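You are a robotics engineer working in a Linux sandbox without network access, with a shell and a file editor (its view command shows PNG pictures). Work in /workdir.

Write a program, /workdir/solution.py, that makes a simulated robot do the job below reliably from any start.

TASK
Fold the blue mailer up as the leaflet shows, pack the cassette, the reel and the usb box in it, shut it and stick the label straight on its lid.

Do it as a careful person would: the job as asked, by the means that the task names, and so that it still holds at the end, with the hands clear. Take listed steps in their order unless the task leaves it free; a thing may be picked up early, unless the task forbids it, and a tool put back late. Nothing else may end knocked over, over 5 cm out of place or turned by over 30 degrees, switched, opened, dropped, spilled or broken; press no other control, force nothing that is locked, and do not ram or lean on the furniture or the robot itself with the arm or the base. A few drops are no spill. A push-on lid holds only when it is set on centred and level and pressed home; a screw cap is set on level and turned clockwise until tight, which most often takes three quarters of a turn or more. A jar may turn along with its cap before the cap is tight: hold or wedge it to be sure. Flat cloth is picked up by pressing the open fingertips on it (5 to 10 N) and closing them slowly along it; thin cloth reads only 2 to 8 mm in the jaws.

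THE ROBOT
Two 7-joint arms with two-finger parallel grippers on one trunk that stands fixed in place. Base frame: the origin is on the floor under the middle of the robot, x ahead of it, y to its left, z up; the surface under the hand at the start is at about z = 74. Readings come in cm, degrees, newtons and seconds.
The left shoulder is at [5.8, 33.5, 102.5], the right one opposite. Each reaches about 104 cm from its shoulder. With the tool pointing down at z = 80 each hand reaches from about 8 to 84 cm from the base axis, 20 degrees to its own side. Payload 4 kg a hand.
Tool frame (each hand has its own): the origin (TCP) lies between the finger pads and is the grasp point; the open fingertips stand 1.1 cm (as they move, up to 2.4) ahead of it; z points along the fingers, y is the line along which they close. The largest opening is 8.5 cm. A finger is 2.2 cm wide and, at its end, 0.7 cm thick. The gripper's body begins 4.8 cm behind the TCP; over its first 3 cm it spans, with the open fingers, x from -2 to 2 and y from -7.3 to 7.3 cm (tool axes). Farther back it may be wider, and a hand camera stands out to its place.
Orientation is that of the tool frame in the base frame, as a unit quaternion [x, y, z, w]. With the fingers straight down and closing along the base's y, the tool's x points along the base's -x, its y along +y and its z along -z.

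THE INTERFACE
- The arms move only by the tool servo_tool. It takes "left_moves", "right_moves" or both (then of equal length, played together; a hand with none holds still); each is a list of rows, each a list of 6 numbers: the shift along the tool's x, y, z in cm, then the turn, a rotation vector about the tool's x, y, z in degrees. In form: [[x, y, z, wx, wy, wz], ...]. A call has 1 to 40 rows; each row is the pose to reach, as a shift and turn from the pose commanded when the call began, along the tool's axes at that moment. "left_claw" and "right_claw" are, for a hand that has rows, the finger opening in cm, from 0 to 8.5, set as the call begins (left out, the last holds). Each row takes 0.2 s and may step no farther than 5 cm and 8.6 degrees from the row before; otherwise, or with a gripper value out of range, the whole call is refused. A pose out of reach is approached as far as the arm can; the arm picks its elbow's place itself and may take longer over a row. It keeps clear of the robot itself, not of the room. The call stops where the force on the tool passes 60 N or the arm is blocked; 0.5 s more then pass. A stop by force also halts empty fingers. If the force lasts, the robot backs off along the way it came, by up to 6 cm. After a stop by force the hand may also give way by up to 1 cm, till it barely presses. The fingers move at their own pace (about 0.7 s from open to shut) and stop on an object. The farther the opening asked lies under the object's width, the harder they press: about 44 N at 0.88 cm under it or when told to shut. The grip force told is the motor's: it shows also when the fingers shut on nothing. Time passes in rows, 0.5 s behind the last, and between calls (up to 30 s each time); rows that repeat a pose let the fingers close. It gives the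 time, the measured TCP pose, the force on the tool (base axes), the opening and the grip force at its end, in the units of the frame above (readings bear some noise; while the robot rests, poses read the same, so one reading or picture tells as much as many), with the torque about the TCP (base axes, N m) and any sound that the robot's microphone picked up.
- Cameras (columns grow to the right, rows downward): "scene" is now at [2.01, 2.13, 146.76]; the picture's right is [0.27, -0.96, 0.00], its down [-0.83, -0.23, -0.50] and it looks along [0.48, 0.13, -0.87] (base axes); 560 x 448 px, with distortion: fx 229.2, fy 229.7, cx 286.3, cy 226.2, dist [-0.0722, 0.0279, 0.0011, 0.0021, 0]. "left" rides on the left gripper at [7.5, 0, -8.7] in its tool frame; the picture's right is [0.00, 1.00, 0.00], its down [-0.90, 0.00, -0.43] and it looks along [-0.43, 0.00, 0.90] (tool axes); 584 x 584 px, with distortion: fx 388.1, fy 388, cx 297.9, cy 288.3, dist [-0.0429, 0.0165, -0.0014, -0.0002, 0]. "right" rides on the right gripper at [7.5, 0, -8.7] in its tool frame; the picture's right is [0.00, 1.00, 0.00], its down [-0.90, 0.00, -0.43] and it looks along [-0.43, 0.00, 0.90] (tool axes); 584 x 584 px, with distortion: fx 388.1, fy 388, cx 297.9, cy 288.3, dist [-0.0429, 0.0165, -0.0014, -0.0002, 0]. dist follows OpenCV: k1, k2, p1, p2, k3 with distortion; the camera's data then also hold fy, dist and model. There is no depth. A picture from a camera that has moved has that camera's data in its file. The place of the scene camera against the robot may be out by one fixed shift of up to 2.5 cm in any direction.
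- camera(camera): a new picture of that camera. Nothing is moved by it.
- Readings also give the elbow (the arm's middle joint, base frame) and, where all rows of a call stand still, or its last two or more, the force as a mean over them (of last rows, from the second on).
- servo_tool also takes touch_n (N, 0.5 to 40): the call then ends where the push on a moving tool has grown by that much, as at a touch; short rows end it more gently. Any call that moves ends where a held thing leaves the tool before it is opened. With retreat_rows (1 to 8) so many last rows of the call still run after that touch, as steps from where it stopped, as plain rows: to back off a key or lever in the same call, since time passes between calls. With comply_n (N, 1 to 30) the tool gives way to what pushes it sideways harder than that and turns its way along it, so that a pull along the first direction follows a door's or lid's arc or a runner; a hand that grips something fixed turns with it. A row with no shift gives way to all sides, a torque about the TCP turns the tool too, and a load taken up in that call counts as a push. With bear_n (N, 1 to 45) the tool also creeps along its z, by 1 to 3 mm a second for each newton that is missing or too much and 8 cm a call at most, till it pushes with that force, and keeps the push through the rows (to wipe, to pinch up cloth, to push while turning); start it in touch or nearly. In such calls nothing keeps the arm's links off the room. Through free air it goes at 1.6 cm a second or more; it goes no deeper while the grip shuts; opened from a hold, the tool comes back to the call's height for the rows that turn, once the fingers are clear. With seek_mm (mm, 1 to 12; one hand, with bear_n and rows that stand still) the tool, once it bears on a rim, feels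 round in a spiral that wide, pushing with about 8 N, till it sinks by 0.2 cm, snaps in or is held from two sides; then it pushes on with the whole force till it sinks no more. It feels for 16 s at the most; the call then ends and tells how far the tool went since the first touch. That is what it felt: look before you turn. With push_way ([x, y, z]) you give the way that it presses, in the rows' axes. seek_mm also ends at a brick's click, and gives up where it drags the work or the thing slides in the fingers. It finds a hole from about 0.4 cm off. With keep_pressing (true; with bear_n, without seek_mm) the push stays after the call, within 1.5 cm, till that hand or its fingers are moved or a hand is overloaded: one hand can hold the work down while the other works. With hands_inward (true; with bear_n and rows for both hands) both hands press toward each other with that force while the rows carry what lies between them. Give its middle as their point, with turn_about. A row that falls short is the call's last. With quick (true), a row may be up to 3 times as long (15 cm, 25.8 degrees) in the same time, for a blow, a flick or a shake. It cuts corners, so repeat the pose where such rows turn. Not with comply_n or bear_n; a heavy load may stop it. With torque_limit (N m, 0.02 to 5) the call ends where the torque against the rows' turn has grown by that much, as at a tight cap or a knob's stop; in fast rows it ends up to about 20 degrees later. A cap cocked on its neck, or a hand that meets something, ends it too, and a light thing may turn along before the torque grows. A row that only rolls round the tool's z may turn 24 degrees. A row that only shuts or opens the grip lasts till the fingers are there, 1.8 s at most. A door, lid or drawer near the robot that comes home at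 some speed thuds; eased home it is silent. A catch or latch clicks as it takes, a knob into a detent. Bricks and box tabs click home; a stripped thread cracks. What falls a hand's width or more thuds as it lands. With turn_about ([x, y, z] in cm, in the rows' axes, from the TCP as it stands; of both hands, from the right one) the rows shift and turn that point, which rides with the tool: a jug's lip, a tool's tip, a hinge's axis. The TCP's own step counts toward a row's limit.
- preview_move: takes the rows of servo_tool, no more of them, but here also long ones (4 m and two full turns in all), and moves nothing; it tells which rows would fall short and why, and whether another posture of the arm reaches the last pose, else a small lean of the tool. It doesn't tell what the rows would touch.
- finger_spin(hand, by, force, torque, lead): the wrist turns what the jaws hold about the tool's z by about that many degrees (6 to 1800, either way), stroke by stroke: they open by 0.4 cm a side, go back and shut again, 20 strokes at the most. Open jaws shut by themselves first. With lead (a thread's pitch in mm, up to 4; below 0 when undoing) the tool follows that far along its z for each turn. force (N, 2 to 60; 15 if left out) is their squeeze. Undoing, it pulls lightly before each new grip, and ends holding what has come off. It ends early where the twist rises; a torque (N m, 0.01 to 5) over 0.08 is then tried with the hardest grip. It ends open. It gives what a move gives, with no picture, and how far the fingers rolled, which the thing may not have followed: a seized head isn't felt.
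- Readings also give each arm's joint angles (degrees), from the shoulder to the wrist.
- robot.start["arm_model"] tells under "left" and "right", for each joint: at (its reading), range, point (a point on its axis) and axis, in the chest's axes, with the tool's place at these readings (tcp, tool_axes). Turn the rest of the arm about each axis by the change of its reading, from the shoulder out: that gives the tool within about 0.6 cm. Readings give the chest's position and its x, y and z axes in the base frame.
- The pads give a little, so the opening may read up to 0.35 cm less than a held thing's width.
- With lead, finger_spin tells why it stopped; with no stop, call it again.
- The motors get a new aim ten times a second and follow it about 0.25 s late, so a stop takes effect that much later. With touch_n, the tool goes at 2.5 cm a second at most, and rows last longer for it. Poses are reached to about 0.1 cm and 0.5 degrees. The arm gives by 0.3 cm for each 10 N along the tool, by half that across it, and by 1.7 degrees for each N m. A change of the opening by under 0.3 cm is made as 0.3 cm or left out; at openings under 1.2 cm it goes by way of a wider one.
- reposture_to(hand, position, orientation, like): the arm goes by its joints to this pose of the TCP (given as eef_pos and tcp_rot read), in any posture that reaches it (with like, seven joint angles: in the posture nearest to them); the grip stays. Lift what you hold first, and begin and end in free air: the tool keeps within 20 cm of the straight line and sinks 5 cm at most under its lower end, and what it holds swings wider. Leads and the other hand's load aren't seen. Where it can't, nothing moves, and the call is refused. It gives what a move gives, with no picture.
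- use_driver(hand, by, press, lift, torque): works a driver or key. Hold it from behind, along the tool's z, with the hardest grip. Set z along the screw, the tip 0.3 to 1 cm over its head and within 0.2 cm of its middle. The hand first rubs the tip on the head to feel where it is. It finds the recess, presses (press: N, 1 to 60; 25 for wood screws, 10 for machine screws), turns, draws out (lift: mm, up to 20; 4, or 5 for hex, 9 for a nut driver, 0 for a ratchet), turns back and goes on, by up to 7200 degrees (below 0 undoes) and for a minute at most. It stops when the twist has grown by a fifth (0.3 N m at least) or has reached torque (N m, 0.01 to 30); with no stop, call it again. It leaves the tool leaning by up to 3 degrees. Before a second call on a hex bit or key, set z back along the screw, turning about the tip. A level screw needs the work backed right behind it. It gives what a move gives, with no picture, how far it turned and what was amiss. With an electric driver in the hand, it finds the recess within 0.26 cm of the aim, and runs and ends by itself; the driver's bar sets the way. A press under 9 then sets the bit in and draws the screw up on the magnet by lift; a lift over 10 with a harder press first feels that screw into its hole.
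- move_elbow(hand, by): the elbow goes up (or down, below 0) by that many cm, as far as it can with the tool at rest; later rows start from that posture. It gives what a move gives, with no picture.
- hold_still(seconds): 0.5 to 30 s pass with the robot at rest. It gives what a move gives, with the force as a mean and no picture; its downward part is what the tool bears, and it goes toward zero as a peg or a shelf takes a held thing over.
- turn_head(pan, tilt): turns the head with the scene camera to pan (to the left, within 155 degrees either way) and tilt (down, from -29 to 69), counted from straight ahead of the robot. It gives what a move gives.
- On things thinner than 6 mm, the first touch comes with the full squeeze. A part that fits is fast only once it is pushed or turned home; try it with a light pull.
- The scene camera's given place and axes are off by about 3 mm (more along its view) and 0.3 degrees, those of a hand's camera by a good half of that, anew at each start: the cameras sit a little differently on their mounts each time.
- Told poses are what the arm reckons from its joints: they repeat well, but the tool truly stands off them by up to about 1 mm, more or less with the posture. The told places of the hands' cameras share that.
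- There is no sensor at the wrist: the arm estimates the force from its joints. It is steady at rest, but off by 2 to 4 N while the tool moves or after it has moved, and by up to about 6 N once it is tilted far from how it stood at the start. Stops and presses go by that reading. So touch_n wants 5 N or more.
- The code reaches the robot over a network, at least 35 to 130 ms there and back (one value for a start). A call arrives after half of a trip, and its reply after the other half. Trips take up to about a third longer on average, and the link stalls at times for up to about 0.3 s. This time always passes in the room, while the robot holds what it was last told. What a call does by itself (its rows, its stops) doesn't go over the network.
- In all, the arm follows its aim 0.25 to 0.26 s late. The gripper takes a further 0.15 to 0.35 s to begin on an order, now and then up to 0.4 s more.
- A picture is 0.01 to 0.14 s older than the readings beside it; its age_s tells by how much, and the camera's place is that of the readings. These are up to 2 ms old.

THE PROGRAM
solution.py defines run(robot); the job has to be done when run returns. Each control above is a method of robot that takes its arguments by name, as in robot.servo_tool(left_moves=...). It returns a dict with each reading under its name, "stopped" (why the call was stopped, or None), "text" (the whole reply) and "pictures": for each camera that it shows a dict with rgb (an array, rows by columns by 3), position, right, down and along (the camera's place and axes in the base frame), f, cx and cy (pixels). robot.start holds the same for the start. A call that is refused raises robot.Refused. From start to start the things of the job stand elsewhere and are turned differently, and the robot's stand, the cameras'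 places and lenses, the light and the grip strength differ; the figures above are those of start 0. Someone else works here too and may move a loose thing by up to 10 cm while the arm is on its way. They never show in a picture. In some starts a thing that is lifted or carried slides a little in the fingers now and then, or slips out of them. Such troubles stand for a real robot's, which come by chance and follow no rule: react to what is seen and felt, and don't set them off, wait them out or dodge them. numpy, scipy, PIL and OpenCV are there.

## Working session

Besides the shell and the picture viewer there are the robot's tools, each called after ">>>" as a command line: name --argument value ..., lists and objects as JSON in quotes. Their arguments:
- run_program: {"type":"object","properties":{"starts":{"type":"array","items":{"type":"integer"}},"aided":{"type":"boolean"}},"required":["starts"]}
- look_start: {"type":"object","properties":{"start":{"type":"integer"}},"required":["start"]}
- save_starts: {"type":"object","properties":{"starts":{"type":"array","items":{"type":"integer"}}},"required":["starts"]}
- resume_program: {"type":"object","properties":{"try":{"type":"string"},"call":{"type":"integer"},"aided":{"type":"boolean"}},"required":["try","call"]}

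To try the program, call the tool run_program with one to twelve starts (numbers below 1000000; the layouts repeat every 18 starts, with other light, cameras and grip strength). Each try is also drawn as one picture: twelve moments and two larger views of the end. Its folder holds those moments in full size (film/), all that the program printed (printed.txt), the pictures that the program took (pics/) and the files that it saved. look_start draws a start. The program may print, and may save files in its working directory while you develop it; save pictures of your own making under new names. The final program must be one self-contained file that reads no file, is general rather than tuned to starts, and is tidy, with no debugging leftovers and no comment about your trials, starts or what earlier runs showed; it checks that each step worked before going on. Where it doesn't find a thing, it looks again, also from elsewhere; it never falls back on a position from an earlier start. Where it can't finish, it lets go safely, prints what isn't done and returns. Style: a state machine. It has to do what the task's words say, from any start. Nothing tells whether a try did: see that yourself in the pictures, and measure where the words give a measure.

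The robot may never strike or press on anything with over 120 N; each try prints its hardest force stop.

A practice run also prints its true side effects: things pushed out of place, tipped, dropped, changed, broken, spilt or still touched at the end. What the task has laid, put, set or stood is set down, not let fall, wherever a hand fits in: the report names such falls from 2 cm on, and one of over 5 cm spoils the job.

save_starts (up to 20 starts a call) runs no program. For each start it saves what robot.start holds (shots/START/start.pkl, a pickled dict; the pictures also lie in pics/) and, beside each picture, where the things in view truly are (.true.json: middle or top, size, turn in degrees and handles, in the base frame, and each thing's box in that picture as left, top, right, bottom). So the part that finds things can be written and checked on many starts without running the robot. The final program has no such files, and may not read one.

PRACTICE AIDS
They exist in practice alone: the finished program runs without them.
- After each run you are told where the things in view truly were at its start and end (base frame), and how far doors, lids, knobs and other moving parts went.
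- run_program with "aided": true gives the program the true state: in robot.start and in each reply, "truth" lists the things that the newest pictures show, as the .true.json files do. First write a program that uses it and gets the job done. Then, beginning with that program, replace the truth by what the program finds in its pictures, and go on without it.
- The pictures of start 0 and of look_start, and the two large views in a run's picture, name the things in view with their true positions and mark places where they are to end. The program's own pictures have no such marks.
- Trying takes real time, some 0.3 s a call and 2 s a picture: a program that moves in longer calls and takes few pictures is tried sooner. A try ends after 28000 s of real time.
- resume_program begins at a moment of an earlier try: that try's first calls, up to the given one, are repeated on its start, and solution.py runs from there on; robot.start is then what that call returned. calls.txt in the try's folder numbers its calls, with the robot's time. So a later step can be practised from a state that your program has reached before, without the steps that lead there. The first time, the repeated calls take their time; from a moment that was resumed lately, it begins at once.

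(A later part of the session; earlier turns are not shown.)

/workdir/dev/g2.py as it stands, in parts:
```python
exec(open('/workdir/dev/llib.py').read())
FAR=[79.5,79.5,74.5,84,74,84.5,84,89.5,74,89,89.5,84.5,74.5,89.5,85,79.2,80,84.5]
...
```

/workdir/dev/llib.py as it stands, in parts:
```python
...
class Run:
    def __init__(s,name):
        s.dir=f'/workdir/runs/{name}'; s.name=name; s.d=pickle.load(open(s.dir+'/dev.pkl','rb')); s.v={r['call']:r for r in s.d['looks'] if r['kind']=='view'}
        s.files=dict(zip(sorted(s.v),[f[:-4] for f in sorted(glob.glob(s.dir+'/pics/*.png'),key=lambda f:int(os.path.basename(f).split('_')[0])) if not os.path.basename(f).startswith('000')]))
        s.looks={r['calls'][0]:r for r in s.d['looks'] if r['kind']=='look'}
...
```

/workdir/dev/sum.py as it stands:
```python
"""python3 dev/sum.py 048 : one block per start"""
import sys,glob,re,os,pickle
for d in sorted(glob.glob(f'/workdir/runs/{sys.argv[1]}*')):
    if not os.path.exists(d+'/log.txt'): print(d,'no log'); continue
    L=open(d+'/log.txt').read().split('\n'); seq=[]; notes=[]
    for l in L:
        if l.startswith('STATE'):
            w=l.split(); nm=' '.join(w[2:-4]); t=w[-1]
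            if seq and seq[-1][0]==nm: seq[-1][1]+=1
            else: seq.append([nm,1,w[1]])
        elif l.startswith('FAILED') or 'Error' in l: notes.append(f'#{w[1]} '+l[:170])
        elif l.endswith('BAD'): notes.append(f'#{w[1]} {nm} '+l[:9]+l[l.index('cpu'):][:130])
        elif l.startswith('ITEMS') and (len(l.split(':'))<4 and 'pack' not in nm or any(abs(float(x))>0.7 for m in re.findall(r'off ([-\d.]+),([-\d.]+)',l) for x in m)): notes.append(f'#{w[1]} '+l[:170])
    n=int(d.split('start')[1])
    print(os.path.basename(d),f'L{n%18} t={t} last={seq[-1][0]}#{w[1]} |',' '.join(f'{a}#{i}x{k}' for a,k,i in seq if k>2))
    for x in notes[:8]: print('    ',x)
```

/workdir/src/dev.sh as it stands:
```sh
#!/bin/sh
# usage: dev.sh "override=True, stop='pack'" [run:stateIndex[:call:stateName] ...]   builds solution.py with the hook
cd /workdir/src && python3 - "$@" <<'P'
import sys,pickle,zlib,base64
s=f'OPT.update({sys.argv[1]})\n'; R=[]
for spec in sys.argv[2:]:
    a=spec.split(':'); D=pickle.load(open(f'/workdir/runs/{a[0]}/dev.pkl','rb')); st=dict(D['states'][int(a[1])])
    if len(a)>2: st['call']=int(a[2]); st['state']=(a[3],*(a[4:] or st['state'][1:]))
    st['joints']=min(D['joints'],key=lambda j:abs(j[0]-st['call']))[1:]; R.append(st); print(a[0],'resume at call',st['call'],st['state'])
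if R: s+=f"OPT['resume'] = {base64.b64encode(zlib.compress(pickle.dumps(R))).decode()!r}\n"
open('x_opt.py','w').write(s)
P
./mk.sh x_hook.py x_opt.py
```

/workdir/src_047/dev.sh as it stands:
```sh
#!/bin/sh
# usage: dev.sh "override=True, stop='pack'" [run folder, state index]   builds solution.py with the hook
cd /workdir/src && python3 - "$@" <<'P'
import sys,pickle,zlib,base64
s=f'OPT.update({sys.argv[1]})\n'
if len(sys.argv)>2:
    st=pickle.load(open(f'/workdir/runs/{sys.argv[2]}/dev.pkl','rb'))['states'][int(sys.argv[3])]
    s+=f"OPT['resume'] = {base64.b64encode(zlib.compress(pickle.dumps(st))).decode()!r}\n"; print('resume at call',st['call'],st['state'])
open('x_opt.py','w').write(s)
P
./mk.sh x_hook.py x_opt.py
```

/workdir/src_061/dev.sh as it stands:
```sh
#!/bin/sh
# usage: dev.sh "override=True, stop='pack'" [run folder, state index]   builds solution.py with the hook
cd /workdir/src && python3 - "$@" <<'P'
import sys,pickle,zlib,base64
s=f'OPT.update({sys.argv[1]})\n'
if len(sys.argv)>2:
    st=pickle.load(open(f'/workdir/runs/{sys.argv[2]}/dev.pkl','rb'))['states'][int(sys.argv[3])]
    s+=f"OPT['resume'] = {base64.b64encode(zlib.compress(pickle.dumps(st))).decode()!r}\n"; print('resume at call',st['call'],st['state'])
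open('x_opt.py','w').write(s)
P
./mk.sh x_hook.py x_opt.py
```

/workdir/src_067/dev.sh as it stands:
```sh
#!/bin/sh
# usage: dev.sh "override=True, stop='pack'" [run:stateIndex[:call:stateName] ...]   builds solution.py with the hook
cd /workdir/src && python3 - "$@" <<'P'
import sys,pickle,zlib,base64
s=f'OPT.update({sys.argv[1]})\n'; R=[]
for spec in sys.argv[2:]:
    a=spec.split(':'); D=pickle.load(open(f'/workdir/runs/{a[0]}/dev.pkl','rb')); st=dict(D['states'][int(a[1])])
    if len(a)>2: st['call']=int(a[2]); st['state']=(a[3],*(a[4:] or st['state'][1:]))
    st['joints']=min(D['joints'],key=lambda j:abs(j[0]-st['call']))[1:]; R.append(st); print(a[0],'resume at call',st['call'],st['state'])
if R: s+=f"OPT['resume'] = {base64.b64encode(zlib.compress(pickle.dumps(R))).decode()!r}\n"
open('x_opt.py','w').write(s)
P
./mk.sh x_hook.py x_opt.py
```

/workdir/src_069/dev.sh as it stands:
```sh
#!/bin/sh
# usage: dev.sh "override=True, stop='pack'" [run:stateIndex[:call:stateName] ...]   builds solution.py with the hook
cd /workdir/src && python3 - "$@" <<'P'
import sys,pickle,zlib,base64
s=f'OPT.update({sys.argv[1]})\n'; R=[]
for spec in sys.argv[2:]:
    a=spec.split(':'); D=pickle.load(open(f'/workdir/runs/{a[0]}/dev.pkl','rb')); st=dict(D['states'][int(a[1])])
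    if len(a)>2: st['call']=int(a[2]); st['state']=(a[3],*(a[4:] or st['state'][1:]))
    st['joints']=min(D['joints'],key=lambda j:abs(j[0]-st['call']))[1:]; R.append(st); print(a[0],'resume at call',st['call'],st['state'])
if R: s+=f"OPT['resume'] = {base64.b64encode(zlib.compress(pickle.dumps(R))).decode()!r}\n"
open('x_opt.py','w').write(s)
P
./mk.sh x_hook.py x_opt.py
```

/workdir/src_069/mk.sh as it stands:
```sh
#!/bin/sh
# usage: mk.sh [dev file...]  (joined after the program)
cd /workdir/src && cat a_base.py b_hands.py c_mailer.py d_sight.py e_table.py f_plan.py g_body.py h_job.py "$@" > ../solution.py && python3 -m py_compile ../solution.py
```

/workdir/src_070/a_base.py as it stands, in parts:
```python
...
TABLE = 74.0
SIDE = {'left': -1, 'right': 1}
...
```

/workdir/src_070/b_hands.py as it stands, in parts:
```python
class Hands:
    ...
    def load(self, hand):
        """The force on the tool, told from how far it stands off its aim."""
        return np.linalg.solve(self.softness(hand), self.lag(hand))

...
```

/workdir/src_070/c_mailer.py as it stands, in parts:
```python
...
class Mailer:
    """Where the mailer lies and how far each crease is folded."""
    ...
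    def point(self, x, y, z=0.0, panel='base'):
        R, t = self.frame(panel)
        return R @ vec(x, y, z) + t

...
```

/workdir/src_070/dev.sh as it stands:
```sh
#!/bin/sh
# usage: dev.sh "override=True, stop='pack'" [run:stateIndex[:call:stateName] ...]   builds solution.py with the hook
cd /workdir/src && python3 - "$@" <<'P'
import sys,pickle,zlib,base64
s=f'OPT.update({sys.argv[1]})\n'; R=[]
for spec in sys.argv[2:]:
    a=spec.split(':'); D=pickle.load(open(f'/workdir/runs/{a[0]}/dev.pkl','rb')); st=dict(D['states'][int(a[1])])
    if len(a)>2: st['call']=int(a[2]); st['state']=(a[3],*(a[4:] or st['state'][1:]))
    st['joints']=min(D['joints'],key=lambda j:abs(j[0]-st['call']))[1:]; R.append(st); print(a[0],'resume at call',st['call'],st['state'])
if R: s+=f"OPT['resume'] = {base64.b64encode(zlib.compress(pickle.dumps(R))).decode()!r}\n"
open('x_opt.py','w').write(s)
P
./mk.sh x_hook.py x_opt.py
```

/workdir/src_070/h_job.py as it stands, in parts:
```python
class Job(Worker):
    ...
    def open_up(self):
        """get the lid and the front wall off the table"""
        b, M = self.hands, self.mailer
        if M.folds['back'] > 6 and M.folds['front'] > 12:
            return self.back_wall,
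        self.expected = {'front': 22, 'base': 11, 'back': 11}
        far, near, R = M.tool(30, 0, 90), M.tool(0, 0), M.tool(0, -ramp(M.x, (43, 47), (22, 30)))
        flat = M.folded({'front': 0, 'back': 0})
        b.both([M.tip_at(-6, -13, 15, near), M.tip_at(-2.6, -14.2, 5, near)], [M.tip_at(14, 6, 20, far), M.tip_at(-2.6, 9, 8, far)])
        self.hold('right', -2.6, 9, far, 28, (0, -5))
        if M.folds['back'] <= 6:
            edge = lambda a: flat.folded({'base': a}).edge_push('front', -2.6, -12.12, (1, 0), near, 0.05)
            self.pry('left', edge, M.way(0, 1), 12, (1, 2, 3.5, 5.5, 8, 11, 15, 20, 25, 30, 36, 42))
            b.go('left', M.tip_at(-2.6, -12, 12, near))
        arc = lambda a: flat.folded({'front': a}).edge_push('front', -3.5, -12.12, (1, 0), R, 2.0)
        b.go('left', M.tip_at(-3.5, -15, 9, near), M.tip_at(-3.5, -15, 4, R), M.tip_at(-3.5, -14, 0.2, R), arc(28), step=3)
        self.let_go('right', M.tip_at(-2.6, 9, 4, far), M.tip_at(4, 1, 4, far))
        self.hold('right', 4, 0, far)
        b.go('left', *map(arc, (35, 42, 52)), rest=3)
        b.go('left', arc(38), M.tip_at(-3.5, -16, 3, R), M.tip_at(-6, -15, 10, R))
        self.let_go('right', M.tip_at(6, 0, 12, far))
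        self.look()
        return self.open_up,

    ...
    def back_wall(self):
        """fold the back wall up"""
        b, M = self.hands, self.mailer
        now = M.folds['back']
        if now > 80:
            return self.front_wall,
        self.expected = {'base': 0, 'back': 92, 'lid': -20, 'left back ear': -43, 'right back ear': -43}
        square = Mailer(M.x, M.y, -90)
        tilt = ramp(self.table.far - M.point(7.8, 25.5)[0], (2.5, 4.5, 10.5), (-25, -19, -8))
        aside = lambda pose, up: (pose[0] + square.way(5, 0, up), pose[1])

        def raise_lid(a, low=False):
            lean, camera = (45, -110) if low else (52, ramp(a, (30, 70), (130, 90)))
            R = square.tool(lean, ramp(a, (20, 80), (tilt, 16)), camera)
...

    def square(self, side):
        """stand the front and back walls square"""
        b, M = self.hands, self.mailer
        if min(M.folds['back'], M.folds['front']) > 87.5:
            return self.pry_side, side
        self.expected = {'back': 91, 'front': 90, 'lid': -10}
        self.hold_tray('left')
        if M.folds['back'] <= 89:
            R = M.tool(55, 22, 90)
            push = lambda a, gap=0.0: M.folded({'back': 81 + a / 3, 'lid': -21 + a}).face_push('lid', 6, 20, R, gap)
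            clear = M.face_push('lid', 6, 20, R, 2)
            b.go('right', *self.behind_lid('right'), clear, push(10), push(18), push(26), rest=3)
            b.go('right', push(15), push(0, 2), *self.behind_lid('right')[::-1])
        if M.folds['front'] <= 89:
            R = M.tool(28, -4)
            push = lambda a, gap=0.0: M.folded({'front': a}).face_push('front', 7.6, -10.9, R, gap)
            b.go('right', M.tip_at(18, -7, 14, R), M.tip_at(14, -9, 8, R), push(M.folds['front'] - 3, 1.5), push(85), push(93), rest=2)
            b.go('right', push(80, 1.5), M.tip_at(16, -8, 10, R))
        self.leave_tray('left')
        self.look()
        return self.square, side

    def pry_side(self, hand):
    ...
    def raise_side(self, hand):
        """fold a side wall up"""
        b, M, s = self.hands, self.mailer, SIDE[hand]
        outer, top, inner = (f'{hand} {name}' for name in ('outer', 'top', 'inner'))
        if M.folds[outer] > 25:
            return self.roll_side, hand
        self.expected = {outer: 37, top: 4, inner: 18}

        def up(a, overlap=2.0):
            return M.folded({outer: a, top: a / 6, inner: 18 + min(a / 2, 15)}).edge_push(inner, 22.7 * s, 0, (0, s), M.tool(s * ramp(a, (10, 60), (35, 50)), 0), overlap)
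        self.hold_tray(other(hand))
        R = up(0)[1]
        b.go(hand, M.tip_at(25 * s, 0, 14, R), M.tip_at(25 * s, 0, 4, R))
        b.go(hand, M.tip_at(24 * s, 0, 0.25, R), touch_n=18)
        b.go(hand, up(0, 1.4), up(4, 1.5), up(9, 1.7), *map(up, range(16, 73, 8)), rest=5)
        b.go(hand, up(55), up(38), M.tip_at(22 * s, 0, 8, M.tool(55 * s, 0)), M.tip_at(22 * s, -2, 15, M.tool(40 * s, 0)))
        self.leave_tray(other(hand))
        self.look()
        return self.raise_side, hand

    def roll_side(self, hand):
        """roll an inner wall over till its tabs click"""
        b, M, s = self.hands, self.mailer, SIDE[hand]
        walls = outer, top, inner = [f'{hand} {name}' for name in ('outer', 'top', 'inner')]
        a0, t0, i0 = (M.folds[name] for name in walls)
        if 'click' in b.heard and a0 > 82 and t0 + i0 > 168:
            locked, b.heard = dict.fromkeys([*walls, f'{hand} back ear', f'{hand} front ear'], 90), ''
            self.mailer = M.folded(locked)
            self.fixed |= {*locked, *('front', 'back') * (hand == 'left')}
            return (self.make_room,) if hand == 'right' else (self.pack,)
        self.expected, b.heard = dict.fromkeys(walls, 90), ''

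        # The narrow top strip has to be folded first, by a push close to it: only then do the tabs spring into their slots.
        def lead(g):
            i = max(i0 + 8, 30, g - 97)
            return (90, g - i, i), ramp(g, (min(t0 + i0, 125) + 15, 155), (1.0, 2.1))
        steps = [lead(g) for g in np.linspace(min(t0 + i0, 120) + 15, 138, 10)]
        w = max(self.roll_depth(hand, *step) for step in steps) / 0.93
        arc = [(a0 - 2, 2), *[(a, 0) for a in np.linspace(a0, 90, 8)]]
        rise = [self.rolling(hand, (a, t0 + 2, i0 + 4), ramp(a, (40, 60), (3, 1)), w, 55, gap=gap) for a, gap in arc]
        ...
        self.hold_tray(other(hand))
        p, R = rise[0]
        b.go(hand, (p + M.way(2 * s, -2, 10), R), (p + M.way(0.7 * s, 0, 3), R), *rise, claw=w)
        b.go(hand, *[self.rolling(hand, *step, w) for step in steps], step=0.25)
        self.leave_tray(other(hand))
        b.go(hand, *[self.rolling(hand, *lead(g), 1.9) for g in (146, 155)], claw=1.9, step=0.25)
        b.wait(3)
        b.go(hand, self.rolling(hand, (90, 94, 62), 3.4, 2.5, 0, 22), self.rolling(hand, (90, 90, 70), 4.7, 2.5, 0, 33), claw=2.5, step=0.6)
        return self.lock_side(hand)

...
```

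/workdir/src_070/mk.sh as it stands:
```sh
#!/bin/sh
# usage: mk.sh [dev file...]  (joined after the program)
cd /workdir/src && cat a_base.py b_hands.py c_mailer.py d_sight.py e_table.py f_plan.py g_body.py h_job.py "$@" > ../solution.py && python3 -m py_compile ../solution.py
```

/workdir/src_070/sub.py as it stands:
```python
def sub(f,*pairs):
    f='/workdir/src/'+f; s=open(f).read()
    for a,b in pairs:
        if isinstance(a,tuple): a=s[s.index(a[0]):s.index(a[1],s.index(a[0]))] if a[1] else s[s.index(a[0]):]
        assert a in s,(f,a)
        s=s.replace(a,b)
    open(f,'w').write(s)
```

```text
truly, parts that move: blue mailer left lid wing turns from 90 (shut) to 0 (open) degrees: -0 at the start, -0 to 0.1 on the way, 0.1 at the end; blue mailer tuck flap turns from 90 (shut) to 0 (open) degrees: 0 at the start, 0 to 0.8 on the way, 0.6 at the end; blue mailer lid turns from 90 (shut) to 0 (open) degrees: -0 at the start, -44.6 to 10.1 on the way, -12.8 at the end; blue mailer left back ear turns from 90 (shut) to 0 (open) degrees: -0 at the start, -75.5 to 149.5 on the way, 86.4 at the end; blue mailer back wall turns from 90 (shut) to 0 (open) degrees: -0 at the start, -0 to 160.3 on the way, 90.2 at the end; blue mailer right lid wing turns from 90 (shut) to 0 (open) degrees: -0 at the start, -0 to 1.1 on the way, 0.8 at the end; blue mailer left front ear turns from 90 (shut) to 0 (open) degrees: -0 at the start, -76 to 153 on the way, 87.8 at the end; blue mailer left inner wall turns from 90 (shut) to 0 (open) degrees: -0 at the start, -0 to -0 on the way, 0 at the end
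Not done: could not roll an inner wall over till its tabs click; the steps after it were left out.

start 122: the program ran to its end; ended at 976 s after 456 calls; force stops 0; side effects: none; picture: runs/070_start122/film.png
truly, at the start (base frame, cm): blue mailer middle [52.3, 4.8, 74.1], turned -123.0 degrees; cassette middle [59.8, -31.7, 74.8], turned 130.0 degrees; blue mailer inside top [52.6, 4.6, 74.3], turned -123.0 degrees; reel middle [52.3, -18.3, 74.8], turned 63.0 degrees; usb box middle [70.4, -22.6, 74.8], turned -99.0 degrees; label middle [50.3, 38.8, 81.5], turned -72.0 degrees; blue mailer front wall middle [44.8, 9.6, 74.1], turned to 0.0 degrees (shut 90.0, open 0.0); blue mailer left front ear middle [51.1, 19.2, 74.1], turned to -0.0 degrees (shut 90.0, open 0.0); blue mailer right inner wall middle [41.6, -11.8, 74.1], turned to 0.0 degrees (shut 90.0, open 0.0); blue mailer right wall top middle [43.5, -8.8, 74.1], turned to 0.0 degrees (shut 90.0, open 0.0); blue mailer right front ear middle [38.7, -0.1, 74.1], turned to -0.0 degrees (shut 90.0, open 0.0); blue mailer left outer wall middle [59.1, 15.4, 74.1], turned to -0.0 degrees (shut 90.0, open 0.0); blue mailer right outer wall middle [45.5, -5.8, 74.1], turned to -0.0 degrees (shut 90.0, open 0.0); blue mailer right back ear middle [53.5, -9.6, 74.1], turned to 0.0 degrees (shut 90.0, open 0.0); blue mailer left wall top middle [61.0, 18.5, 74.1], turned to 0.0 degrees (shut 90.0, open 0.0); blue mailer left inner wall middle [62.9, 21.4, 74.1], turned to 0.0 degrees (shut 90.0, open 0.0)
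truly, at the end (base frame, cm): label middle [46.0, -7.9, 80.6], turned -90.0 degrees; label feeder middle [53.8, 39.9, 77.7], turned -72.0 degrees; blue mailer right wall top middle [45.9, -14.7, 80.6], turned to 91.5 degrees (shut 90.0, open 0.0); blue mailer right outer wall middle [45.9, -15.1, 77.4], turned to 89.6 degrees (shut 90.0, open 0.0); blue mailer right inner wall middle [45.9, -14.4, 77.4], turned to 87.9 degrees (shut 90.0, open 0.0); blue mailer right front ear middle [42.7, -14.8, 77.3], turned to 89.5 degrees (shut 90.0, open 0.0); blue mailer right lid wing middle [46.0, -13.4, 78.1], turned to 101.7 degrees (shut 90.0, open 0.0); leaflet middle [73.1, 50.0, 87.3], turned -90.0 degrees; blue mailer lid middle [45.8, -5.7, 80.4], turned to 91.5 degrees (shut 90.0, open 0.0); blue mailer left wall top middle [45.7, 3.3, 80.6], turned to 91.8 degrees (shut 90.0, open 0.0); blue mailer back wall middle [51.4, -5.7, 77.4], turned to 90.9 degrees (shut 90.0, open 0.0); blue mailer front wall middle [40.1, -5.8, 77.4], turned to 89.4 degrees (shut 90.0, open 0.0); blue mailer tuck flap middle [40.4, -5.8, 77.3], turned to 88.1 degrees (shut 90.0, open 0.0); blue mailer left outer wall middle [45.7, 3.6, 77.4], turned to 89.6 degrees (shut 90.0, open 0.0); blue mailer left front ear middle [42.5, 3.2, 77.3], turned to 89.5 degrees (shut 90.0, open 0.0); blue mailer left inner wall middle [45.7, 2.9, 77.4], turned to 87.5 degrees (shut 90.0, open 0.0)
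truly, parts that move: blue mailer front wall turns from 90 (shut) to 0 (open) degrees: 0 at the start, 0 to 161 on the way, 89.4 at the end; blue mailer left front ear turns from 90 (shut) to 0 (open) degrees: -0 at the start, -77.7 to 155.3 on the way, 89.5 at the end; blue mailer right inner wall turns from 90 (shut) to 0 (open) degrees: 0 at the start, 0 to 106.9 on the way, 87.9 at the end; blue mailer right wall top turns from 90 (shut) to 0 (open) degrees: 0 at the start, 0 to 94.6 on the way, 91.5 at the end; blue mailer right front ear turns from 90 (shut) to 0 (open) degrees: -0 at the start, -77.7 to 150.4 on the way, 89.5 at the end; blue mailer left outer wall turns from 90 (shut) to 0 (open) degrees: -0 at the start, -0 to 90.4 on the way, 89.6 at the end; blue mailer right outer wall turns from 90 (shut) to 0 (open) degrees: -0 at the start, -0 to 90.4 on the way, 89.6 at the end; blue mailer right back ear turns from 90 (shut) to 0 (open) degrees: 0 at the start, -75 to 153.8 on the way, 89.5 at the end
Trying to clear the items away and turn the blank square to the robot: the fingers did not get the usb box
```

```bash
cd /workdir; cp -r src src_070; python3 dev/sum.py 070 | cut -c1-170; for s in 105 108; do echo == $s; grep -A1 "^LOOK" runs/070_start$s/log.txt | grep -v "^--" | tail -18 | cut -c1-200; done
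```

```text
070_start105 L15 t=465 last=square right#26 | arrange#1x5 square right#20x7
070_start108 L0 t=579 last=square left#37 | arrange#1x6 square left#31x7
070_start111 L3 t=980 last=finish#57 | arrange#1x4 arrange#6x4 pack#41x5
     #4 FAILED the fingers did not get the reel
     #39 roll_side left LOOK 294 cpu3.9  || off 0.02,0.11,0.1 LT+17 LI-7 LFE+6 BAD
070_start113 L5 t=956 last=finish#53 | arrange#1x5 pack#37x5
070_start114 L6 t=939 last=finish#56 | arrange#1x4 arrange#6x4 pack#40x5
     #4 FAILED the right hand was stopped: stopped in row 6 (right hand): the held thing left the tool; the commanded pose is now the measured one
     #51 shut LOOK 403 cpu3.0  || off 0.10,0.09,-0.1 tuck-20 BAD
     #54 lay_label LOOK 431 cpu0.5  || off 0.09,0.09,0.2 tuck-20 BAD
     #55 rub_label LOOK 455 cpu1.6  || off 0.08,0.09,0.3 tuck-20 BAD
070_start117 L9 t=930 last=finish#56 | arrange#4x5 pack#40x5
     #2 FAILED the fingers did not get the reel
     #51 shut LOOK 389 cpu2.5  || off -0.02,0.08,0.2 tuck-20 RW+3 BAD
     #54 lay_label LOOK 417 cpu0.5  || off -0.04,0.10,0.1 tuck-21 RW+3 BAD
     #55 rub_label LOOK 441 cpu1.4  || off -0.04,0.10,-0.1 tuck-21 RW+3 BAD
070_start119 L11 t=815 last=roll_side right#34 | arrange#1x7 roll_side right#28x7
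     #28 roll_side right LOOK 204 cpu3.4  || off 0.01,0.00,0.6 RI+17 RBE+4 RFE+5 BAD
070_start122 L14 t=960 last=finish#56 | arrange#1x4 arrange#6x3 pack#40x5
     #4 FAILED the fingers did not get the usb box
070_start73 L1 t=1035 last=finish#59 | arrange#1x7 open_up#8x3 pack#43x5
     #41 FAILED the right hand was stopped: stopped in row 4 (right hand): the held thing left the tool; the commanded pose is now the measured one
     #54 shut LOOK 434 cpu2.4  || off 0.13,0.05,0.1 tuck-20 BAD
     #57 lay_label LOOK 462 cpu0.6  || off 0.09,0.05,0.0 tuck-20 BAD
     #58 rub_label LOOK 486 cpu1.5  || off 0.09,0.05,0.0 tuck-21 BAD
070_start92 L2 t=963 last=finish#57 | arrange#1x6 pack#38x3 pack#42x4
     #40 FAILED the fingers did not get the cassette
070_start97 L7 t=941 last=finish#58 | arrange#1x4 arrange#6x4 pack#42x5
     #4 FAILED the fingers did not get the usb box
070_start98 L8 t=989 last=finish#59 | arrange#1x3 arrange#5x6 open_up#11x3 pack#43x5
     #3 FAILED the fingers did not get the cassette
== 105
STATE 15 ear left back call 120 t 304
LOOK 130 46.0,-13.4,265.9 front=84 back=81 lid=-20 LBE=89 LFE=90 RBE=-45 RFE=90 cpu2.1  || off 0.02,0.06,-0.1 
STATE 17 ear right front call 129 t 330
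LOOK 139 45.9,-13.4,265.9 front=84 back=81 lid=-21 LBE=89 LFE=90 RBE=88 RFE=90 cpu2.1  || off -0.04,0.16,0.2 
STATE 19 ear right back call 138 t 355
LOOK 150 45.9,-13.4,265.9 front=87 back=92 lid=-9 LBE=89 LFE=89 RBE=89 RFE=90 cpu2.0  || off -0.01,0.16,0.3 RBE-3
STATE 21 square right call 149 t 386
LOOK 158 45.9,-13.3,265.8 front=87 back=92 lid=-9 LBE=88 LFE=88 RBE=90 RFE=90 cpu2.1  || off -0.01,0.15,0.3 LFE+3 RBE-3
STATE 22 square right call 157 t 402
LOOK 166 45.9,-13.4,265.9 front=87 back=92 lid=-9 LBE=88 LFE=87 RBE=90 RFE=90 cpu1.9  || off -0.01,0.15,0.0 LFE+4 RBE-4
STATE 23 square right call 165 t 418
LOOK 174 45.9,-13.3,265.9 front=87 back=92 lid=-8 LBE=87 LFE=87 RBE=90 RFE=89 cpu2.0  || off -0.01,0.12,0.0 LFE+4 RBE-4
STATE 24 square right call 173 t 434
LOOK 182 45.9,-13.3,265.9 front=87 back=92 lid=-8 LBE=87 LFE=87 RBE=91 RFE=89 cpu1.9  || off 0.01,0.14,-0.0 LFE+4 RBE-4
STATE 25 square right call 181 t 449
LOOK 190 45.9,-13.3,265.9 front=87 back=92 lid=-8 LBE=87 LFE=87 RBE=91 RFE=89 cpu1.7  || off 0.01,0.10,-0.0 LFE+4 RBE-5
STATE 26 square right call 189 t 465
LOOK 198 45.8,-13.3,265.9 front=87 back=92 lid=-8 LBE=87 LFE=87 RBE=91 RFE=89 cpu2.1  || off 0.04,0.12,0.0 LFE+4 RBE-5
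== 108
STATE 26 raise_side right call 181 t 424
LOOK 203 46.0,-1.7,264.3 front=92 back=89 lid=-9 LBE=91 LFE=89 RO=91 RT=91 RI=86 RBE=87 RFE=86 cpu3.1  || off 0.14,0.36,0.5 RT+3 RFE+4
STATE 28 roll_side right call 202 t 472
LOOK 212 47.5,-7.7,-90.1 front=86 back=90 lid=-9 LBE=92 LFE=89 cpu0.5  || off 0.08,0.28,0.3 
STATE 30 make_room call 211 t 489
LOOK 220 47.6,-7.6,-90.2 front=86 back=90 lid=-10 LBE=92 LFE=88 cpu2.1  || off 0.06,0.21,0.5 LFE+3
STATE 32 square left call 219 t 502
LOOK 228 47.6,-7.6,-90.2 front=87 back=90 lid=-9 LBE=92 LFE=87 cpu1.8  || off 0.06,0.22,0.5 LFE+4
STATE 33 square left call 227 t 517
LOOK 236 47.6,-7.6,-90.2 front=87 back=90 lid=-9 LBE=93 LFE=86 cpu2.0  || off 0.05,0.21,0.4 LBE-3 LFE+4
STATE 34 square left call 235 t 532
LOOK 244 47.6,-7.6,-90.2 front=87 back=90 lid=-10 LBE=93 LFE=87 cpu2.0  || off 0.06,0.22,0.5 LBE-3 LFE+4
STATE 35 square left call 243 t 549
LOOK 252 47.6,-7.6,-90.2 front=87 back=90 lid=-10 LBE=93 LFE=86 cpu2.1  || off 0.06,0.22,0.4 LBE-4 LFE+4
STATE 36 square left call 251 t 563
LOOK 260 47.6,-7.6,-90.2 front=87 back=90 lid=-10 LBE=94 LFE=86 cpu2.2  || off 0.07,0.21,0.4 LBE-4 LFE+4
STATE 37 square left call 259 t 579
LOOK 268 47.6,-7.6,-90.1 front=87 back=90 lid=-10 LBE=94 LFE=86 cpu2.0  || off 0.07,0.21,0.4 LBE-4 LFE+4
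```

```bash
cd /workdir; awk '/STATE [0-9]+ roll_side/{f=1} f{print; n++} n>62{exit}' runs/070_start119/log.txt | sed 's/<roll_side:[0-9]*//; s/lock_side/ls/' | grep -v "hold\|let_go\|look:" | cut -c1-200
```

```text
STATE 28 roll_side right call 183 t 445
  188 454s roll_side:1546 l[47.2,-8.3,76.7]F[3,0,13]w0.00g32 r[49.1,-22.8,82.2]F[1,-0,-0]w2.68g0 | RO=90  
  189 460s roll_side:1547 l[47.2,-8.3,76.7]F[3,1,13]w0.00g32 r[48.8,-20.1,80.9]F[5,1,7]w2.64g3 | RT=71 RI=64  
  191 464s roll_side:1549 r[48.9,-19.4,81.2]F[0,1,0]w2.00g3 | RO=88 RT=81 RI=70 BM@47.3,-10.1,74.2,-94.0t0 stopped in row 5 (right hand): the held thing left the tool; the commanded pose is now the me
  192 466s roll_side:1549 l[43.8,3.2,92.6]F[2,-1,1]w0.00g25 r[48.5,-19.7,81.0]F[3,2,3]w1.96g2 | back=91 RT=82 BM@46.9,-10.3,74.1,-94.0t0  
  193 470s roll_side:1550  |   
  194 471s roll_side:1551 r[48.4,-18.6,79.0]F[2,1,1]w2.55g2 | RT=92 RI=66 BM@47.3,-10.3,74.1,-94.0t0  
  195 473s ls:1574 r[47.3,-19.4,78.5]F[2,1,2]w1.72g16 | RT=76 RI=95 BM@46.7,-10.7,74.1,-94.0t0  
  196 474s ls:1576 r[47.3,-19.5,78.4]F[-3,-0,11]w0.97g11 | RO=90 RT=79 RI=101 BM@46.8,-10.3,74.1,-94.0t0  
  197 476s ls:1577 r[47.1,-19.3,77.2]F[0,1,3]w0.97g2 | RT=94 RI=86 stopped in row 3 (right hand): the held thing left the tool; the commanded pose is now the measured one heard: click, click
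  198 478s ls:1577 l[43.8,3.2,92.6]F[2,-1,1]w0.00g26 r[47.2,-19.3,77.2]F[0,2,31]w0.97g4 |   
  199 480s ls:1579 r[47.2,-19.3,77.2]F[0,3,13]w1.21g0 |   
  200 482s ls:1580 r[47.2,-19.2,77.2]F[2,0,40]w1.21g0 |   
  201 483s ls:1583 r[47.3,-19.4,78.3]F[1,1,-1]w2.53g0 |   
  202 486s ls:1584 r[42.8,-26.8,93.3]F[0,1,-2]w2.53g0 |   
LOOK 204 46.6,-10.4,-94.7 front=88 back=90 lid=-11 LBE=87 LFE=89 RO=90 RT=94 RI=69 RBE=86 RFE=84 cpu3.4  || off 0.01,0.00,0.6 RI+17 RBE+4 RFE+5 BAD
STATE 29 roll_side right call 203 t 488
  208 499s roll_side:1546 l[46.7,-8.3,76.7]F[2,0,14]w0.00g32 r[47.5,-21.5,82.3]F[2,2,1]w1.67g0 |   
  209 503s roll_side:1547 l[46.7,-8.3,76.7]F[2,1,15]w0.00g32 r[48.1,-20.2,82.3]F[0,2,-0]w1.67g0 |   
  211 507s roll_side:1549 r[48.0,-19.8,81.0]F[1,1,-0]w2.00g0 |   
  212 510s roll_side:1550  |   
  213 514s roll_side:1551 r[47.8,-18.8,78.7]F[2,1,-2]w2.49g0 |   
  214 515s ls:1574 r[46.8,-19.6,78.2]F[1,1,-2]w1.47g0 |   
  215 516s ls:1576 r[46.8,-19.5,77.7]F[-0,2,0]w0.97g4 |   
  216 518s ls:1577 r[46.8,-19.5,77.2]F[0,2,31]w0.97g4 |   
  217 520s ls:1582 r[46.8,-19.5,77.7]F[1,2,-3]w1.52g0 |   
  218 522s ls:1576 r[46.8,-19.6,77.7]F[1,2,-2]w0.97g24 |   
  219 524s ls:1577 r[46.7,-19.6,77.3]F[-1,2,42]w0.97g7 |   
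  220 525s ls:1582 r[46.7,-19.5,77.7]F[-0,2,-2]w1.47g0 |   
  221 527s ls:1576 r[46.7,-19.5,77.7]F[-0,1,-2]w1.03g1 |   
  222 530s ls:1577 r[46.7,-19.6,77.2]F[0,3,44]w0.97g4 |   
  223 531s ls:1582 r[46.8,-19.5,77.7]F[2,2,-1]w1.52g0 |   
  224 534s ls:1576 r[46.8,-19.4,77.7]F[2,2,-1]w0.97g10 |  BM@46.6,-10.3,74.2,-95.0t0  
  225 536s ls:1577 r[46.8,-19.5,77.3]F[4,1,48]w0.97g23 |   
  226 537s ls:1582 r[46.8,-19.4,77.7]F[2,2,-1]w1.56g0 |   
  227 539s ls:1576 r[46.8,-19.4,77.7]F[2,2,-2]w0.97g2 |   
  228 541s ls:1577 r[46.8,-19.5,77.2]F[-1,4,42]w0.97g2 |   
  229 543s ls:1582 r[46.8,-19.4,77.7]F[-0,1,-2]w1.52g0 |   
  230 545s ls:1576 r[46.8,-19.4,77.7]F[-0,1,-2]w0.97g2 |   
  231 547s ls:1577 r[46.7,-19.5,77.2]F[0,4,42]w0.97g1 |   
  232 548s ls:1582 r[46.8,-19.5,77.7]F[2,2,-2]w1.43g0 |   
  233 550s ls:1583 r[46.8,-19.4,78.3]F[1,3,-1]w7.04g0 |   
  234 553s ls:1584 r[42.1,-26.8,93.2]F[1,1,-0]w7.04g0 |   
LOOK 236 46.4,-10.6,-95.1 front=88 back=90 lid=-12 LBE=87 LFE=88 RO=90 RT=92 RI=87 RBE=85 RFE=84 cpu2.1  || off 0.07,0.06,0.1 RT+3
STATE 30 roll_side right call 235 t 556
  240 565s roll_side:1546 l[46.6,-8.4,76.7]F[3,0,12]w0.00g32 r[47.3,-21.7,82.3]F[3,2,0]w1.47g0 |   
  241 569s roll_side:1547 l[46.6,-8.4,76.7]F[2,1,13]w0.00g32 r[47.9,-20.4,82.4]F[1,2,-1]w1.47g0 |   
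  243 573s roll_side:1549 r[47.6,-19.9,81.1]F[1,1,-1]w1.87g0 |   
  244 577s roll_side:1550  |   
  245 580s roll_side:1551 r[47.6,-18.9,78.7]F[2,2,-1]w2.49g0 |   
  246 581s ls:1574 r[46.5,-19.7,78.3]F[-0,2,-2]w1.47g0 |   
  247 583s ls:1576 r[46.5,-19.7,77.7]F[1,1,-0]w0.97g4 |   
  248 584s ls:1577 r[46.5,-19.7,77.2]F[-1,2,29]w0.97g4 |   
  249 586s ls:1582 r[46.6,-19.7,77.7]F[0,2,-1]w1.52g0 |   
  250 588s ls:1576 r[46.6,-19.7,77.7]F[0,2,-1]w0.97g24 |   
```

```bash
cd /workdir; cat > dev/marg.py <<'P'
exec(open('/workdir/dev/llib.py').read())
from collections import defaultdict
S=defaultdict(list)
for d in sorted(glob.glob('/workdir/runs/06[1-9]*')+glob.glob('/workdir/runs/0[7-9]*')):
    try: D=pickle.load(open(d+'/dev.pkl','rb'))
    except Exception: continue
    seen=set()
    for l in D['looks']:
        if l['kind']!='look' or 'true' not in l or not l['state'] or l['state'] in seen: continue
        st=l['state']; seen.add(st); f,t=l['found'][3],l['true'][3]; n=st[0]; h=st[1] if len(st)>1 else ''
        key={'open_up':['back','front'],'back_wall':['back'],'front_wall':['front'],'square':['back','front'],'pry_side':['tip'],'raise_side':[h+' outer'],'roll_side':[h+' outer','sum'],'tuck':['tuck'],'wing':[h+' wing'],'shut':['shut'],'rub_label':['shut']}.get(n,[])
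        if n=='ear': key=[f'{h} {st[2]} ear']
        for k in key:
            g=lambda F,m:F[h+' top']+F[h+' inner'] if k=='sum' else F['lid']+F['back'] if k=='shut' else Mailer(*m).point(22.7*SIDE[h],0,0,h+' inner')[2]-TABLE if k=='tip' else F[k]
            S[n,k.replace('left ','').replace('right ','')].append((g(f,l['found']),g(t,l['true'])))
for k,v in S.items():
    v=np.array(v); e=v[:,0]-v[:,1]; print(k,len(v),'seen',np.round(np.sort(v[:,0])[:4],1),'med',np.round(np.median(v[:,0]),1),'true',np.round(np.sort(v[:,1])[:3],1),'err',np.round([e.min(),np.median(e),e.max()],1))
P
python3 dev/marg.py
```

```text
('open_up', 'back') 46 seen [0.2 0.6 1.2 1.4] med 12.7 true [0.2 0.6 1.2] err [0. 0. 0.]
('open_up', 'front') 46 seen [-4.1 -2.6 -2.5 -1.5] med 22.1 true [-4.1 -2.6 -2.5] err [0. 0. 0.]
('back_wall', 'back') 45 seen [ 9.5 11.2 92.5 92.7] med 93.5 true [ 9.5 11.2 92.5] err [0. 0. 0.]
('front_wall', 'front') 45 seen [92.  92.4 92.4 92.5] med 92.8 true [92.  92.4 92.4] err [0. 0. 0.]
('ear', 'front ear') 90 seen [86.4 86.5 86.6 86.7] med 88.7 true [85.9 86.3 86.4] err [-1.4  0.1  1.6]
('ear', 'back ear') 90 seen [86.9 86.9 87.  87.2] med 88.7 true [85.1 85.5 85.5] err [-0.7  0.9  5. ]
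('square', 'back') 48 seen [90.  90.9 91.  91.4] med 92.4 true [90.  90.9 91. ] err [0. 0. 0.]
('square', 'front') 48 seen [83.7 86.1 86.7 87.7] med 89.5 true [83.7 86.1 86.7] err [0. 0. 0.]
('pry_side', 'tip') 81 seen [0.1 1.8 1.8 1.8] med 2.1 true [0.1 1.6 1.6] err [-0.5  0.1  0.4]
('raise_side', 'outer') 81 seen [-0.  24.9 25.4 25.4] med 34.5 true [-0.  24.2 24.9] err [-0.5  0.   2.6]
('roll_side', 'outer') 85 seen [51.1 51.2 51.3 52.6] med 90.0 true [51.4 51.4 51.5] err [-0.4  0.4  1.8]
('roll_side', 'sum') 85 seen [105.8 106.2 106.5 110.4] med 178.1 true [108.1 108.5 108.7] err [-17.2  -1.3   7. ]
('tuck', 'tuck') 35 seen [59.9 60.1 60.1 60.2] med 60.8 true [62.6 62.6 62.6] err [-3.5 -2.3 -0.5]
('wing', 'wing') 69 seen [  0.2  99.3  99.6 100.2] med 102.3 true [  0.6 101.8 101.8] err [-2.8  0.3  3. ]
('shut', 'shut') 35 seen [172.1 181.8 181.8 181.8] med 182.5 true [172.2 182.2 182.2] err [-0.6  0.1  1.2]
('rub_label', 'shut') 31 seen [181.8 181.8 181.9 182. ] med 182.6 true [182.4 182.4 182.4] err [-0.6  0.2  0.8]
```

```bash
cd /workdir/src; cat > /tmp/e.py <<'P'
from sub import sub
sub('h_job.py',
("""    def square(self, side):
        \"\"\"stand the front and back walls square\"\"\"
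        b, M = self.hands, self.mailer
        if min(M.folds['back'], M.folds['front']) > 87.5:
""","""    def square(self, side, least=87.5):
        \"\"\"stand the front and back walls square\"\"\"
        b, M = self.hands, self.mailer
        if min(M.folds['back'], M.folds['front']) > least:
"""),
("        return self.square, side\n","        return self.square, side, max(least - 1.5, 82)\n"),
("if M.folds[outer] > 25:","if M.folds[outer] > 22:"),
("if 'click' in b.heard and a0 > 82 and t0 + i0 > 168:","if 'click' in b.heard and a0 > 82 and t0 + i0 > 145:"),
("""        self.expected, b.heard = dict.fromkeys(walls, 90), ''
""","""        self.expected, b.heard = dict.fromkeys(walls, 90), b.heard * (a0 > 82)
"""))
P
PYTHONPATH=. python3 /tmp/e.py; ./mk.sh; cd ..; grep -h "roll_side" -A0 runs/0[67]*/log.txt | grep -c STATE; for r in runs/0[67]*; do grep -B1 "STATE [0-9]* roll_side" $r/log.txt | grep LOOK | grep -v "O=[23][0-9] \|O=4[0-9] " | grep -o " [RL]O=[0-9]* [RL]T=[0-9-]* [RL]I=[0-9]*" | awk -v r=$r '{split($1,a,"="); if(a[2]<88) print r,$0}'; done; awk '/STATE [0-9]+ back_wall/{f=1} f{print; n++} n>9{exit}' runs/070_start98/log.txt | cut -c1-190; grep -h "fetch_label\|lay_label" runs/070_start73/log.txt | cut -c1-170
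```

```text
202
runs/061_start50  RO=51 RT=45 RI=61
runs/061_start50  RO=52 RT=42 RI=65
runs/061_start50  RO=51 RT=40 RI=67
runs/061_start50  RO=52 RT=39 RI=69
runs/061_start50  RO=52 RT=39 RI=69
runs/061_start50  RO=52 RT=38 RI=70
runs/061_start51  RO=51 RT=48 RI=58
runs/061_start52  RO=51 RT=45 RI=61
runs/061_start52  RO=51 RT=43 RI=64
runs/061_start52  RO=52 RT=41 RI=67
runs/061_start52  RO=52 RT=40 RI=68
runs/061_start52  RO=52 RT=40 RI=69
runs/061_start52  RO=52 RT=39 RI=69
runs/061_start53  RO=53 RT=41 RI=70
runs/061_start53  RO=53 RT=37 RI=75
runs/061_start53  RO=53 RT=35 RI=78
runs/061_start53  RO=53 RT=33 RI=80
runs/061_start53  RO=53 RT=32 RI=81
runs/061_start53  RO=53 RT=27 RI=86
runs/061_start62  RO=53 RT=42 RI=68
runs/061_start62  RO=52 RT=38 RI=73
runs/061_start62  RO=52 RT=37 RI=77
runs/061_start62  RO=52 RT=35 RI=78
runs/061_start62  RO=52 RT=34 RI=79
runs/061_start62  RO=52 RT=33 RI=80
runs/062_start53  RO=53 RT=42 RI=71
runs/062_start53  RO=53 RT=37 RI=77
runs/062_start53  RO=53 RT=33 RI=81
runs/062_start53  RO=53 RT=32 RI=82
runs/062_start53  RO=53 RT=31 RI=83
runs/062_start53  RO=53 RT=30 RI=83
STATE 14 back_wall call 145 t 243
  149 250s hold:1150<back_wall:1393 l[39.9,1.1,76.7]F[2,4,13]w0.00g34 |  BM@44.1,-2.6,74.1,-90.0t0  
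  150 253s back_wall:1396 l[39.9,1.1,76.7]F[1,4,13]w0.00g34 r[70.1,-16.5,79.8]F[-2,-1,-0]w0.00g33 |   
  151 254s back_wall:1397 l[39.9,1.1,76.7]F[1,4,13]w0.00g34 r[70.2,-16.5,76.8]F[-0,-0,0]w0.00g33 |   
  152 258s back_wall:1398 l[39.9,1.1,76.7]F[2,4,13]w0.00g34 r[59.2,-11.3,91.0]F[0,1,-1]w0.00g34 | lid=10 back=57  
  153 261s back_wall:1399 l[39.9,1.1,76.7]F[2,4,12]w0.00g34 r[69.4,-16.6,87.5]F[-0,0,-0]w0.00g33 | back=23  
  154 265s back_wall:1402 l[39.9,1.1,76.7]F[2,4,13]w0.00g34 r[68.6,-16.1,78.4]F[-2,0,1]w0.00g33 | lid=0  
  155 270s back_wall:1403 l[39.9,1.1,76.7]F[1,4,12]w0.00g34 r[51.6,-10.4,88.7]F[-1,2,2]w0.00g33 | lid=7 back=88  
  156 273s back_wall:1404 l[39.9,1.1,76.7]F[0,4,11]w0.00g34 r[46.8,-6.5,79.2]F[14,-5,20]w0.00g34 | LBE=-28 RBE=-28 lid=-26 back=148  
  157 277s back_wall:1405 l[39.8,1.1,76.7]F[-1,5,14]w0.00g34 r[46.4,-6.4,78.6]F[12,-4,12]w0.00g33 | LBE=-59 RBE=-59 lid=-37 back=155  
STATE 56 fetch_label call 433 t 939
  437 942s go_home:1018<fetch_label:1745 l[43.5,-4.3,99.1]F[-2,2,-0]w0.00g28 r[43.7,-34.4,99.2]F[1,1,-1]w0.00g34 |   
  438 945s go_home:1020<fetch_label:1745 l[45.9,35.1,104.1]F[0,1,-1]w0.00g29 |   
  439 949s go_home:1020<fetch_label:1745 r[46.0,-35.0,104.1]F[-1,-2,0]w0.00g34 |   
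  440 950s go_home:1020<fetch_label:1745 r[46.0,-35.0,103.9]F[-0,-0,-0]w0.00g33 |   
  442 952s fetch_label:1753 l[38.3,19.2,108.7]F[0,1,-1]w0.00g28 |   
  444 957s fetch_label:1757 r[32.7,16.2,92.5]F[0,3,-3]w2.59g0 |   
  446 964s fetch_label:1759 r[33.3,20.6,82.1]F[0,3,-1]w2.59g0 |   
  447 966s fetch_label:1760 r[33.3,20.6,82.5]F[-1,1,-1]w0.04g34 |  label@37.2,26.7,81.9,-89.0t2  
  448 968s fetch_label:1763 r[33.3,20.6,89.8]F[1,3,-3]w0.04g34 |  label@36.9,26.3,87.2,-86.0t28  
  449 972s fetch_label:1764 r[44.4,-6.3,93.3]F[-0,4,-2]w0.04g34 |  label@47.6,-0.5,90.7,-81.0t29  
  450 975s fetch_label:1765 l[46.0,35.0,104.1]F[-1,1,-2]w0.00g28 |   
STATE 57 lay_label call 450 t 975
  451 980s lay_label:1787 l[44.2,-18.0,96.6]F[-1,0,0]w0.00g28 r[41.5,-27.5,91.0]F[0,4,-1]w0.04g34 |  label@45.4,-21.8,89.2,-89.0t23  
  452 981s lay_label:1789 r[41.5,-27.6,87.9]F[1,4,-2]w0.04g34 |  label@45.3,-21.8,86.0,-88.0t25  
  453 984s lay_label:1790 r[41.6,-27.6,82.1]F[2,4,2]w0.04g34 |  label@45.5,-21.5,81.2,-89.0t7  
  455 986s lay_label:1798 l[45.8,-20.7,85.3]F[-0,0,-2]w0.00g28 |   
  456 988s lay_label:1799 l[45.6,-20.6,83.3]F[-3,3,9]w0.00g29 |   
  457 989s lay_label:1801 l[45.7,-20.6,83.2]F[-2,2,8]w0.00g28 r[41.6,-27.5,82.6]F[2,4,4]w1.12g0 |   
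  458 991s lay_label:1802 l[45.7,-20.6,83.2]F[-2,2,8]w0.00g28 r[41.0,-32.5,83.3]F[2,3,-2]w1.20g0 |  label@45.5,-21.6,80.8,-88.0t3  
  459 993s lay_label:1803 l[45.7,-20.6,83.2]F[-2,2,8]w0.00g28 r[40.6,-35.4,93.5]F[-0,2,-1]w1.20g0 |   
  460 994s let_go:1159<lay_label:1804 l[45.7,-20.7,93.3]F[1,0,-1]w0.00g28 |   
  461 997s look:1030<lay_label:1805 l[42.3,-4.3,99.2]F[0,1,-2]w0.00g28 r[42.5,-34.3,99.2]F[1,1,-0]w0.00g34 |   
```

```bash
cd /workdir/src; ./dev.sh "fails=4, override=False, states=5" 069_start105:39
```

```text
069_start105 resume at call 250 ('pack',)
```

>>> resume_program --try "069_start105" --call 250 --aided true

```text
start 105: the program ran to its end; ended at 670 s after 48 calls; force stops 0; side effects: none; picture: runs/071_start105/film.png
truly, at the start (base frame, cm): blue mailer middle [39.0, -4.8, 74.1], turned -103.0 degrees; cassette middle [52.5, -30.5, 74.8], turned -63.0 degrees; blue mailer inside top [39.4, -4.9, 74.3], turned -103.0 degrees; reel middle [57.5, -41.0, 74.8], turned 33.0 degrees; usb box middle [68.9, -38.3, 74.8], turned -83.0 degrees; label middle [45.4, 32.8, 81.5], turned -98.0 degrees; blue mailer left outer wall middle [41.8, 7.5, 74.1], turned to -0.0 degrees (shut 90.0, open 0.0); blue mailer left front ear middle [33.0, 8.4, 74.1], turned to -0.0 degrees (shut 90.0, open 0.0); blue mailer left wall top middle [42.6, 11.0, 74.1], turned to 0.0 degrees (shut 90.0, open 0.0); blue mailer front wall middle [30.3, -2.8, 74.1], turned to 0.0 degrees (shut 90.0, open 0.0); blue mailer right lid wing middle [53.8, -19.1, 74.1], turned to 0.0 degrees (shut 90.0, open 0.0); blue mailer left inner wall middle [43.4, 14.4, 74.1], turned to 0.0 degrees (shut 90.0, open 0.0); blue mailer left back ear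 middle [50.1, 4.5, 74.1], turned to 0.0 degrees (shut 90.0, open 0.0); blue mailer right back ear middle [45.0, -18.0, 74.1], turned to 0.0 degrees (shut 90.0, open 0.0); blue mailer right inner wall middle [34.6, -24.0, 74.1], turned to 0.0 degrees (shut 90.0, open 0.0); blue mailer back wall middle [47.7, -6.8, 74.1], turned to -0.0 degrees (shut 90.0, open 0.0)
truly, at the end (base frame, cm): blue mailer middle [46.7, -19.3, 74.1], turned -90.0 degrees; cassette middle [38.9, -42.5, 74.8], turned -180.0 degrees; blue mailer inside top [47.1, -19.3, 74.3], turned -90.0 degrees; reel middle [57.5, -41.0, 74.8], turned 33.0 degrees; usb box middle [47.1, -14.8, 75.1], turned 0.0 degrees; label middle [45.4, 32.8, 81.5], turned -98.0 degrees; blue mailer left lid wing middle [53.4, -8.7, 86.0], turned to 0.1 degrees (shut 90.0, open 0.0); blue mailer right lid wing middle [53.4, -29.9, 86.0], turned to 1.3 degrees (shut 90.0, open 0.0); blue mailer tuck flap middle [55.2, -19.3, 94.2], turned to 0.4 degrees (shut 90.0, open 0.0); blue mailer left wall top middle [46.6, -10.3, 80.6], turned to 92.8 degrees (shut 90.0, open 0.0); blue mailer right wall top middle [46.7, -28.3, 80.6], turned to 92.4 degrees (shut 90.0, open 0.0); blue mailer lid middle [53.4, -19.3, 86.0], turned to -12.9 degrees (shut 90.0, open 0.0); blue mailer left outer wall middle [46.6, -10.0, 77.4], turned to 89.6 degrees (shut 90.0, open 0.0); blue mailer left inner wall middle [46.6, -10.7, 77.4], turned to 86.5 degrees (shut 90.0, open 0.0); blue mailer right outer wall middle [46.7, -28.7, 77.4], turned to 89.6 degrees (shut 90.0, open 0.0); blue mailer right inner wall middle [46.7, -28.0, 77.4], turned to 86.9 degrees (shut 90.0, open 0.0)
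truly, parts that move: blue mailer left outer wall turns from 90 (shut) to 0 (open) degrees: -0 at the start, -0 to 90.4 on the way, 89.6 at the end; blue mailer left front ear turns from 90 (shut) to 0 (open) degrees: -0 at the start, -77.3 to 155.6 on the way, 89.5 at the end; blue mailer left wall top turns from 90 (shut) to 0 (open) degrees: 0 at the start, 0 to 97.9 on the way, 92.8 at the end; blue mailer front wall turns from 90 (shut) to 0 (open) degrees: 0 at the start, 0 to 160.8 on the way, 91 at the end; blue mailer right lid wing turns from 90 (shut) to 0 (open) degrees: 0 at the start, 0 to 1.5 on the way, 1.3 at the end; blue mailer left inner wall turns from 90 (shut) to 0 (open) degrees: 0 at the start, 0 to 109.6 on the way, 86.5 at the end; blue mailer left back ear turns from 90 (shut) to 0 (open) degrees: 0 at the start, -78 to 152.6 on the way, 89.5 at the end; blue mailer right back ear turns from 90 (shut) to 0 (open) degrees: 0 at the start, -78 to 149.5 on the way, 89.5 at the end
Trying to pack the cassette, the reel and the usb box: the usb box had to be drawn clear first
```

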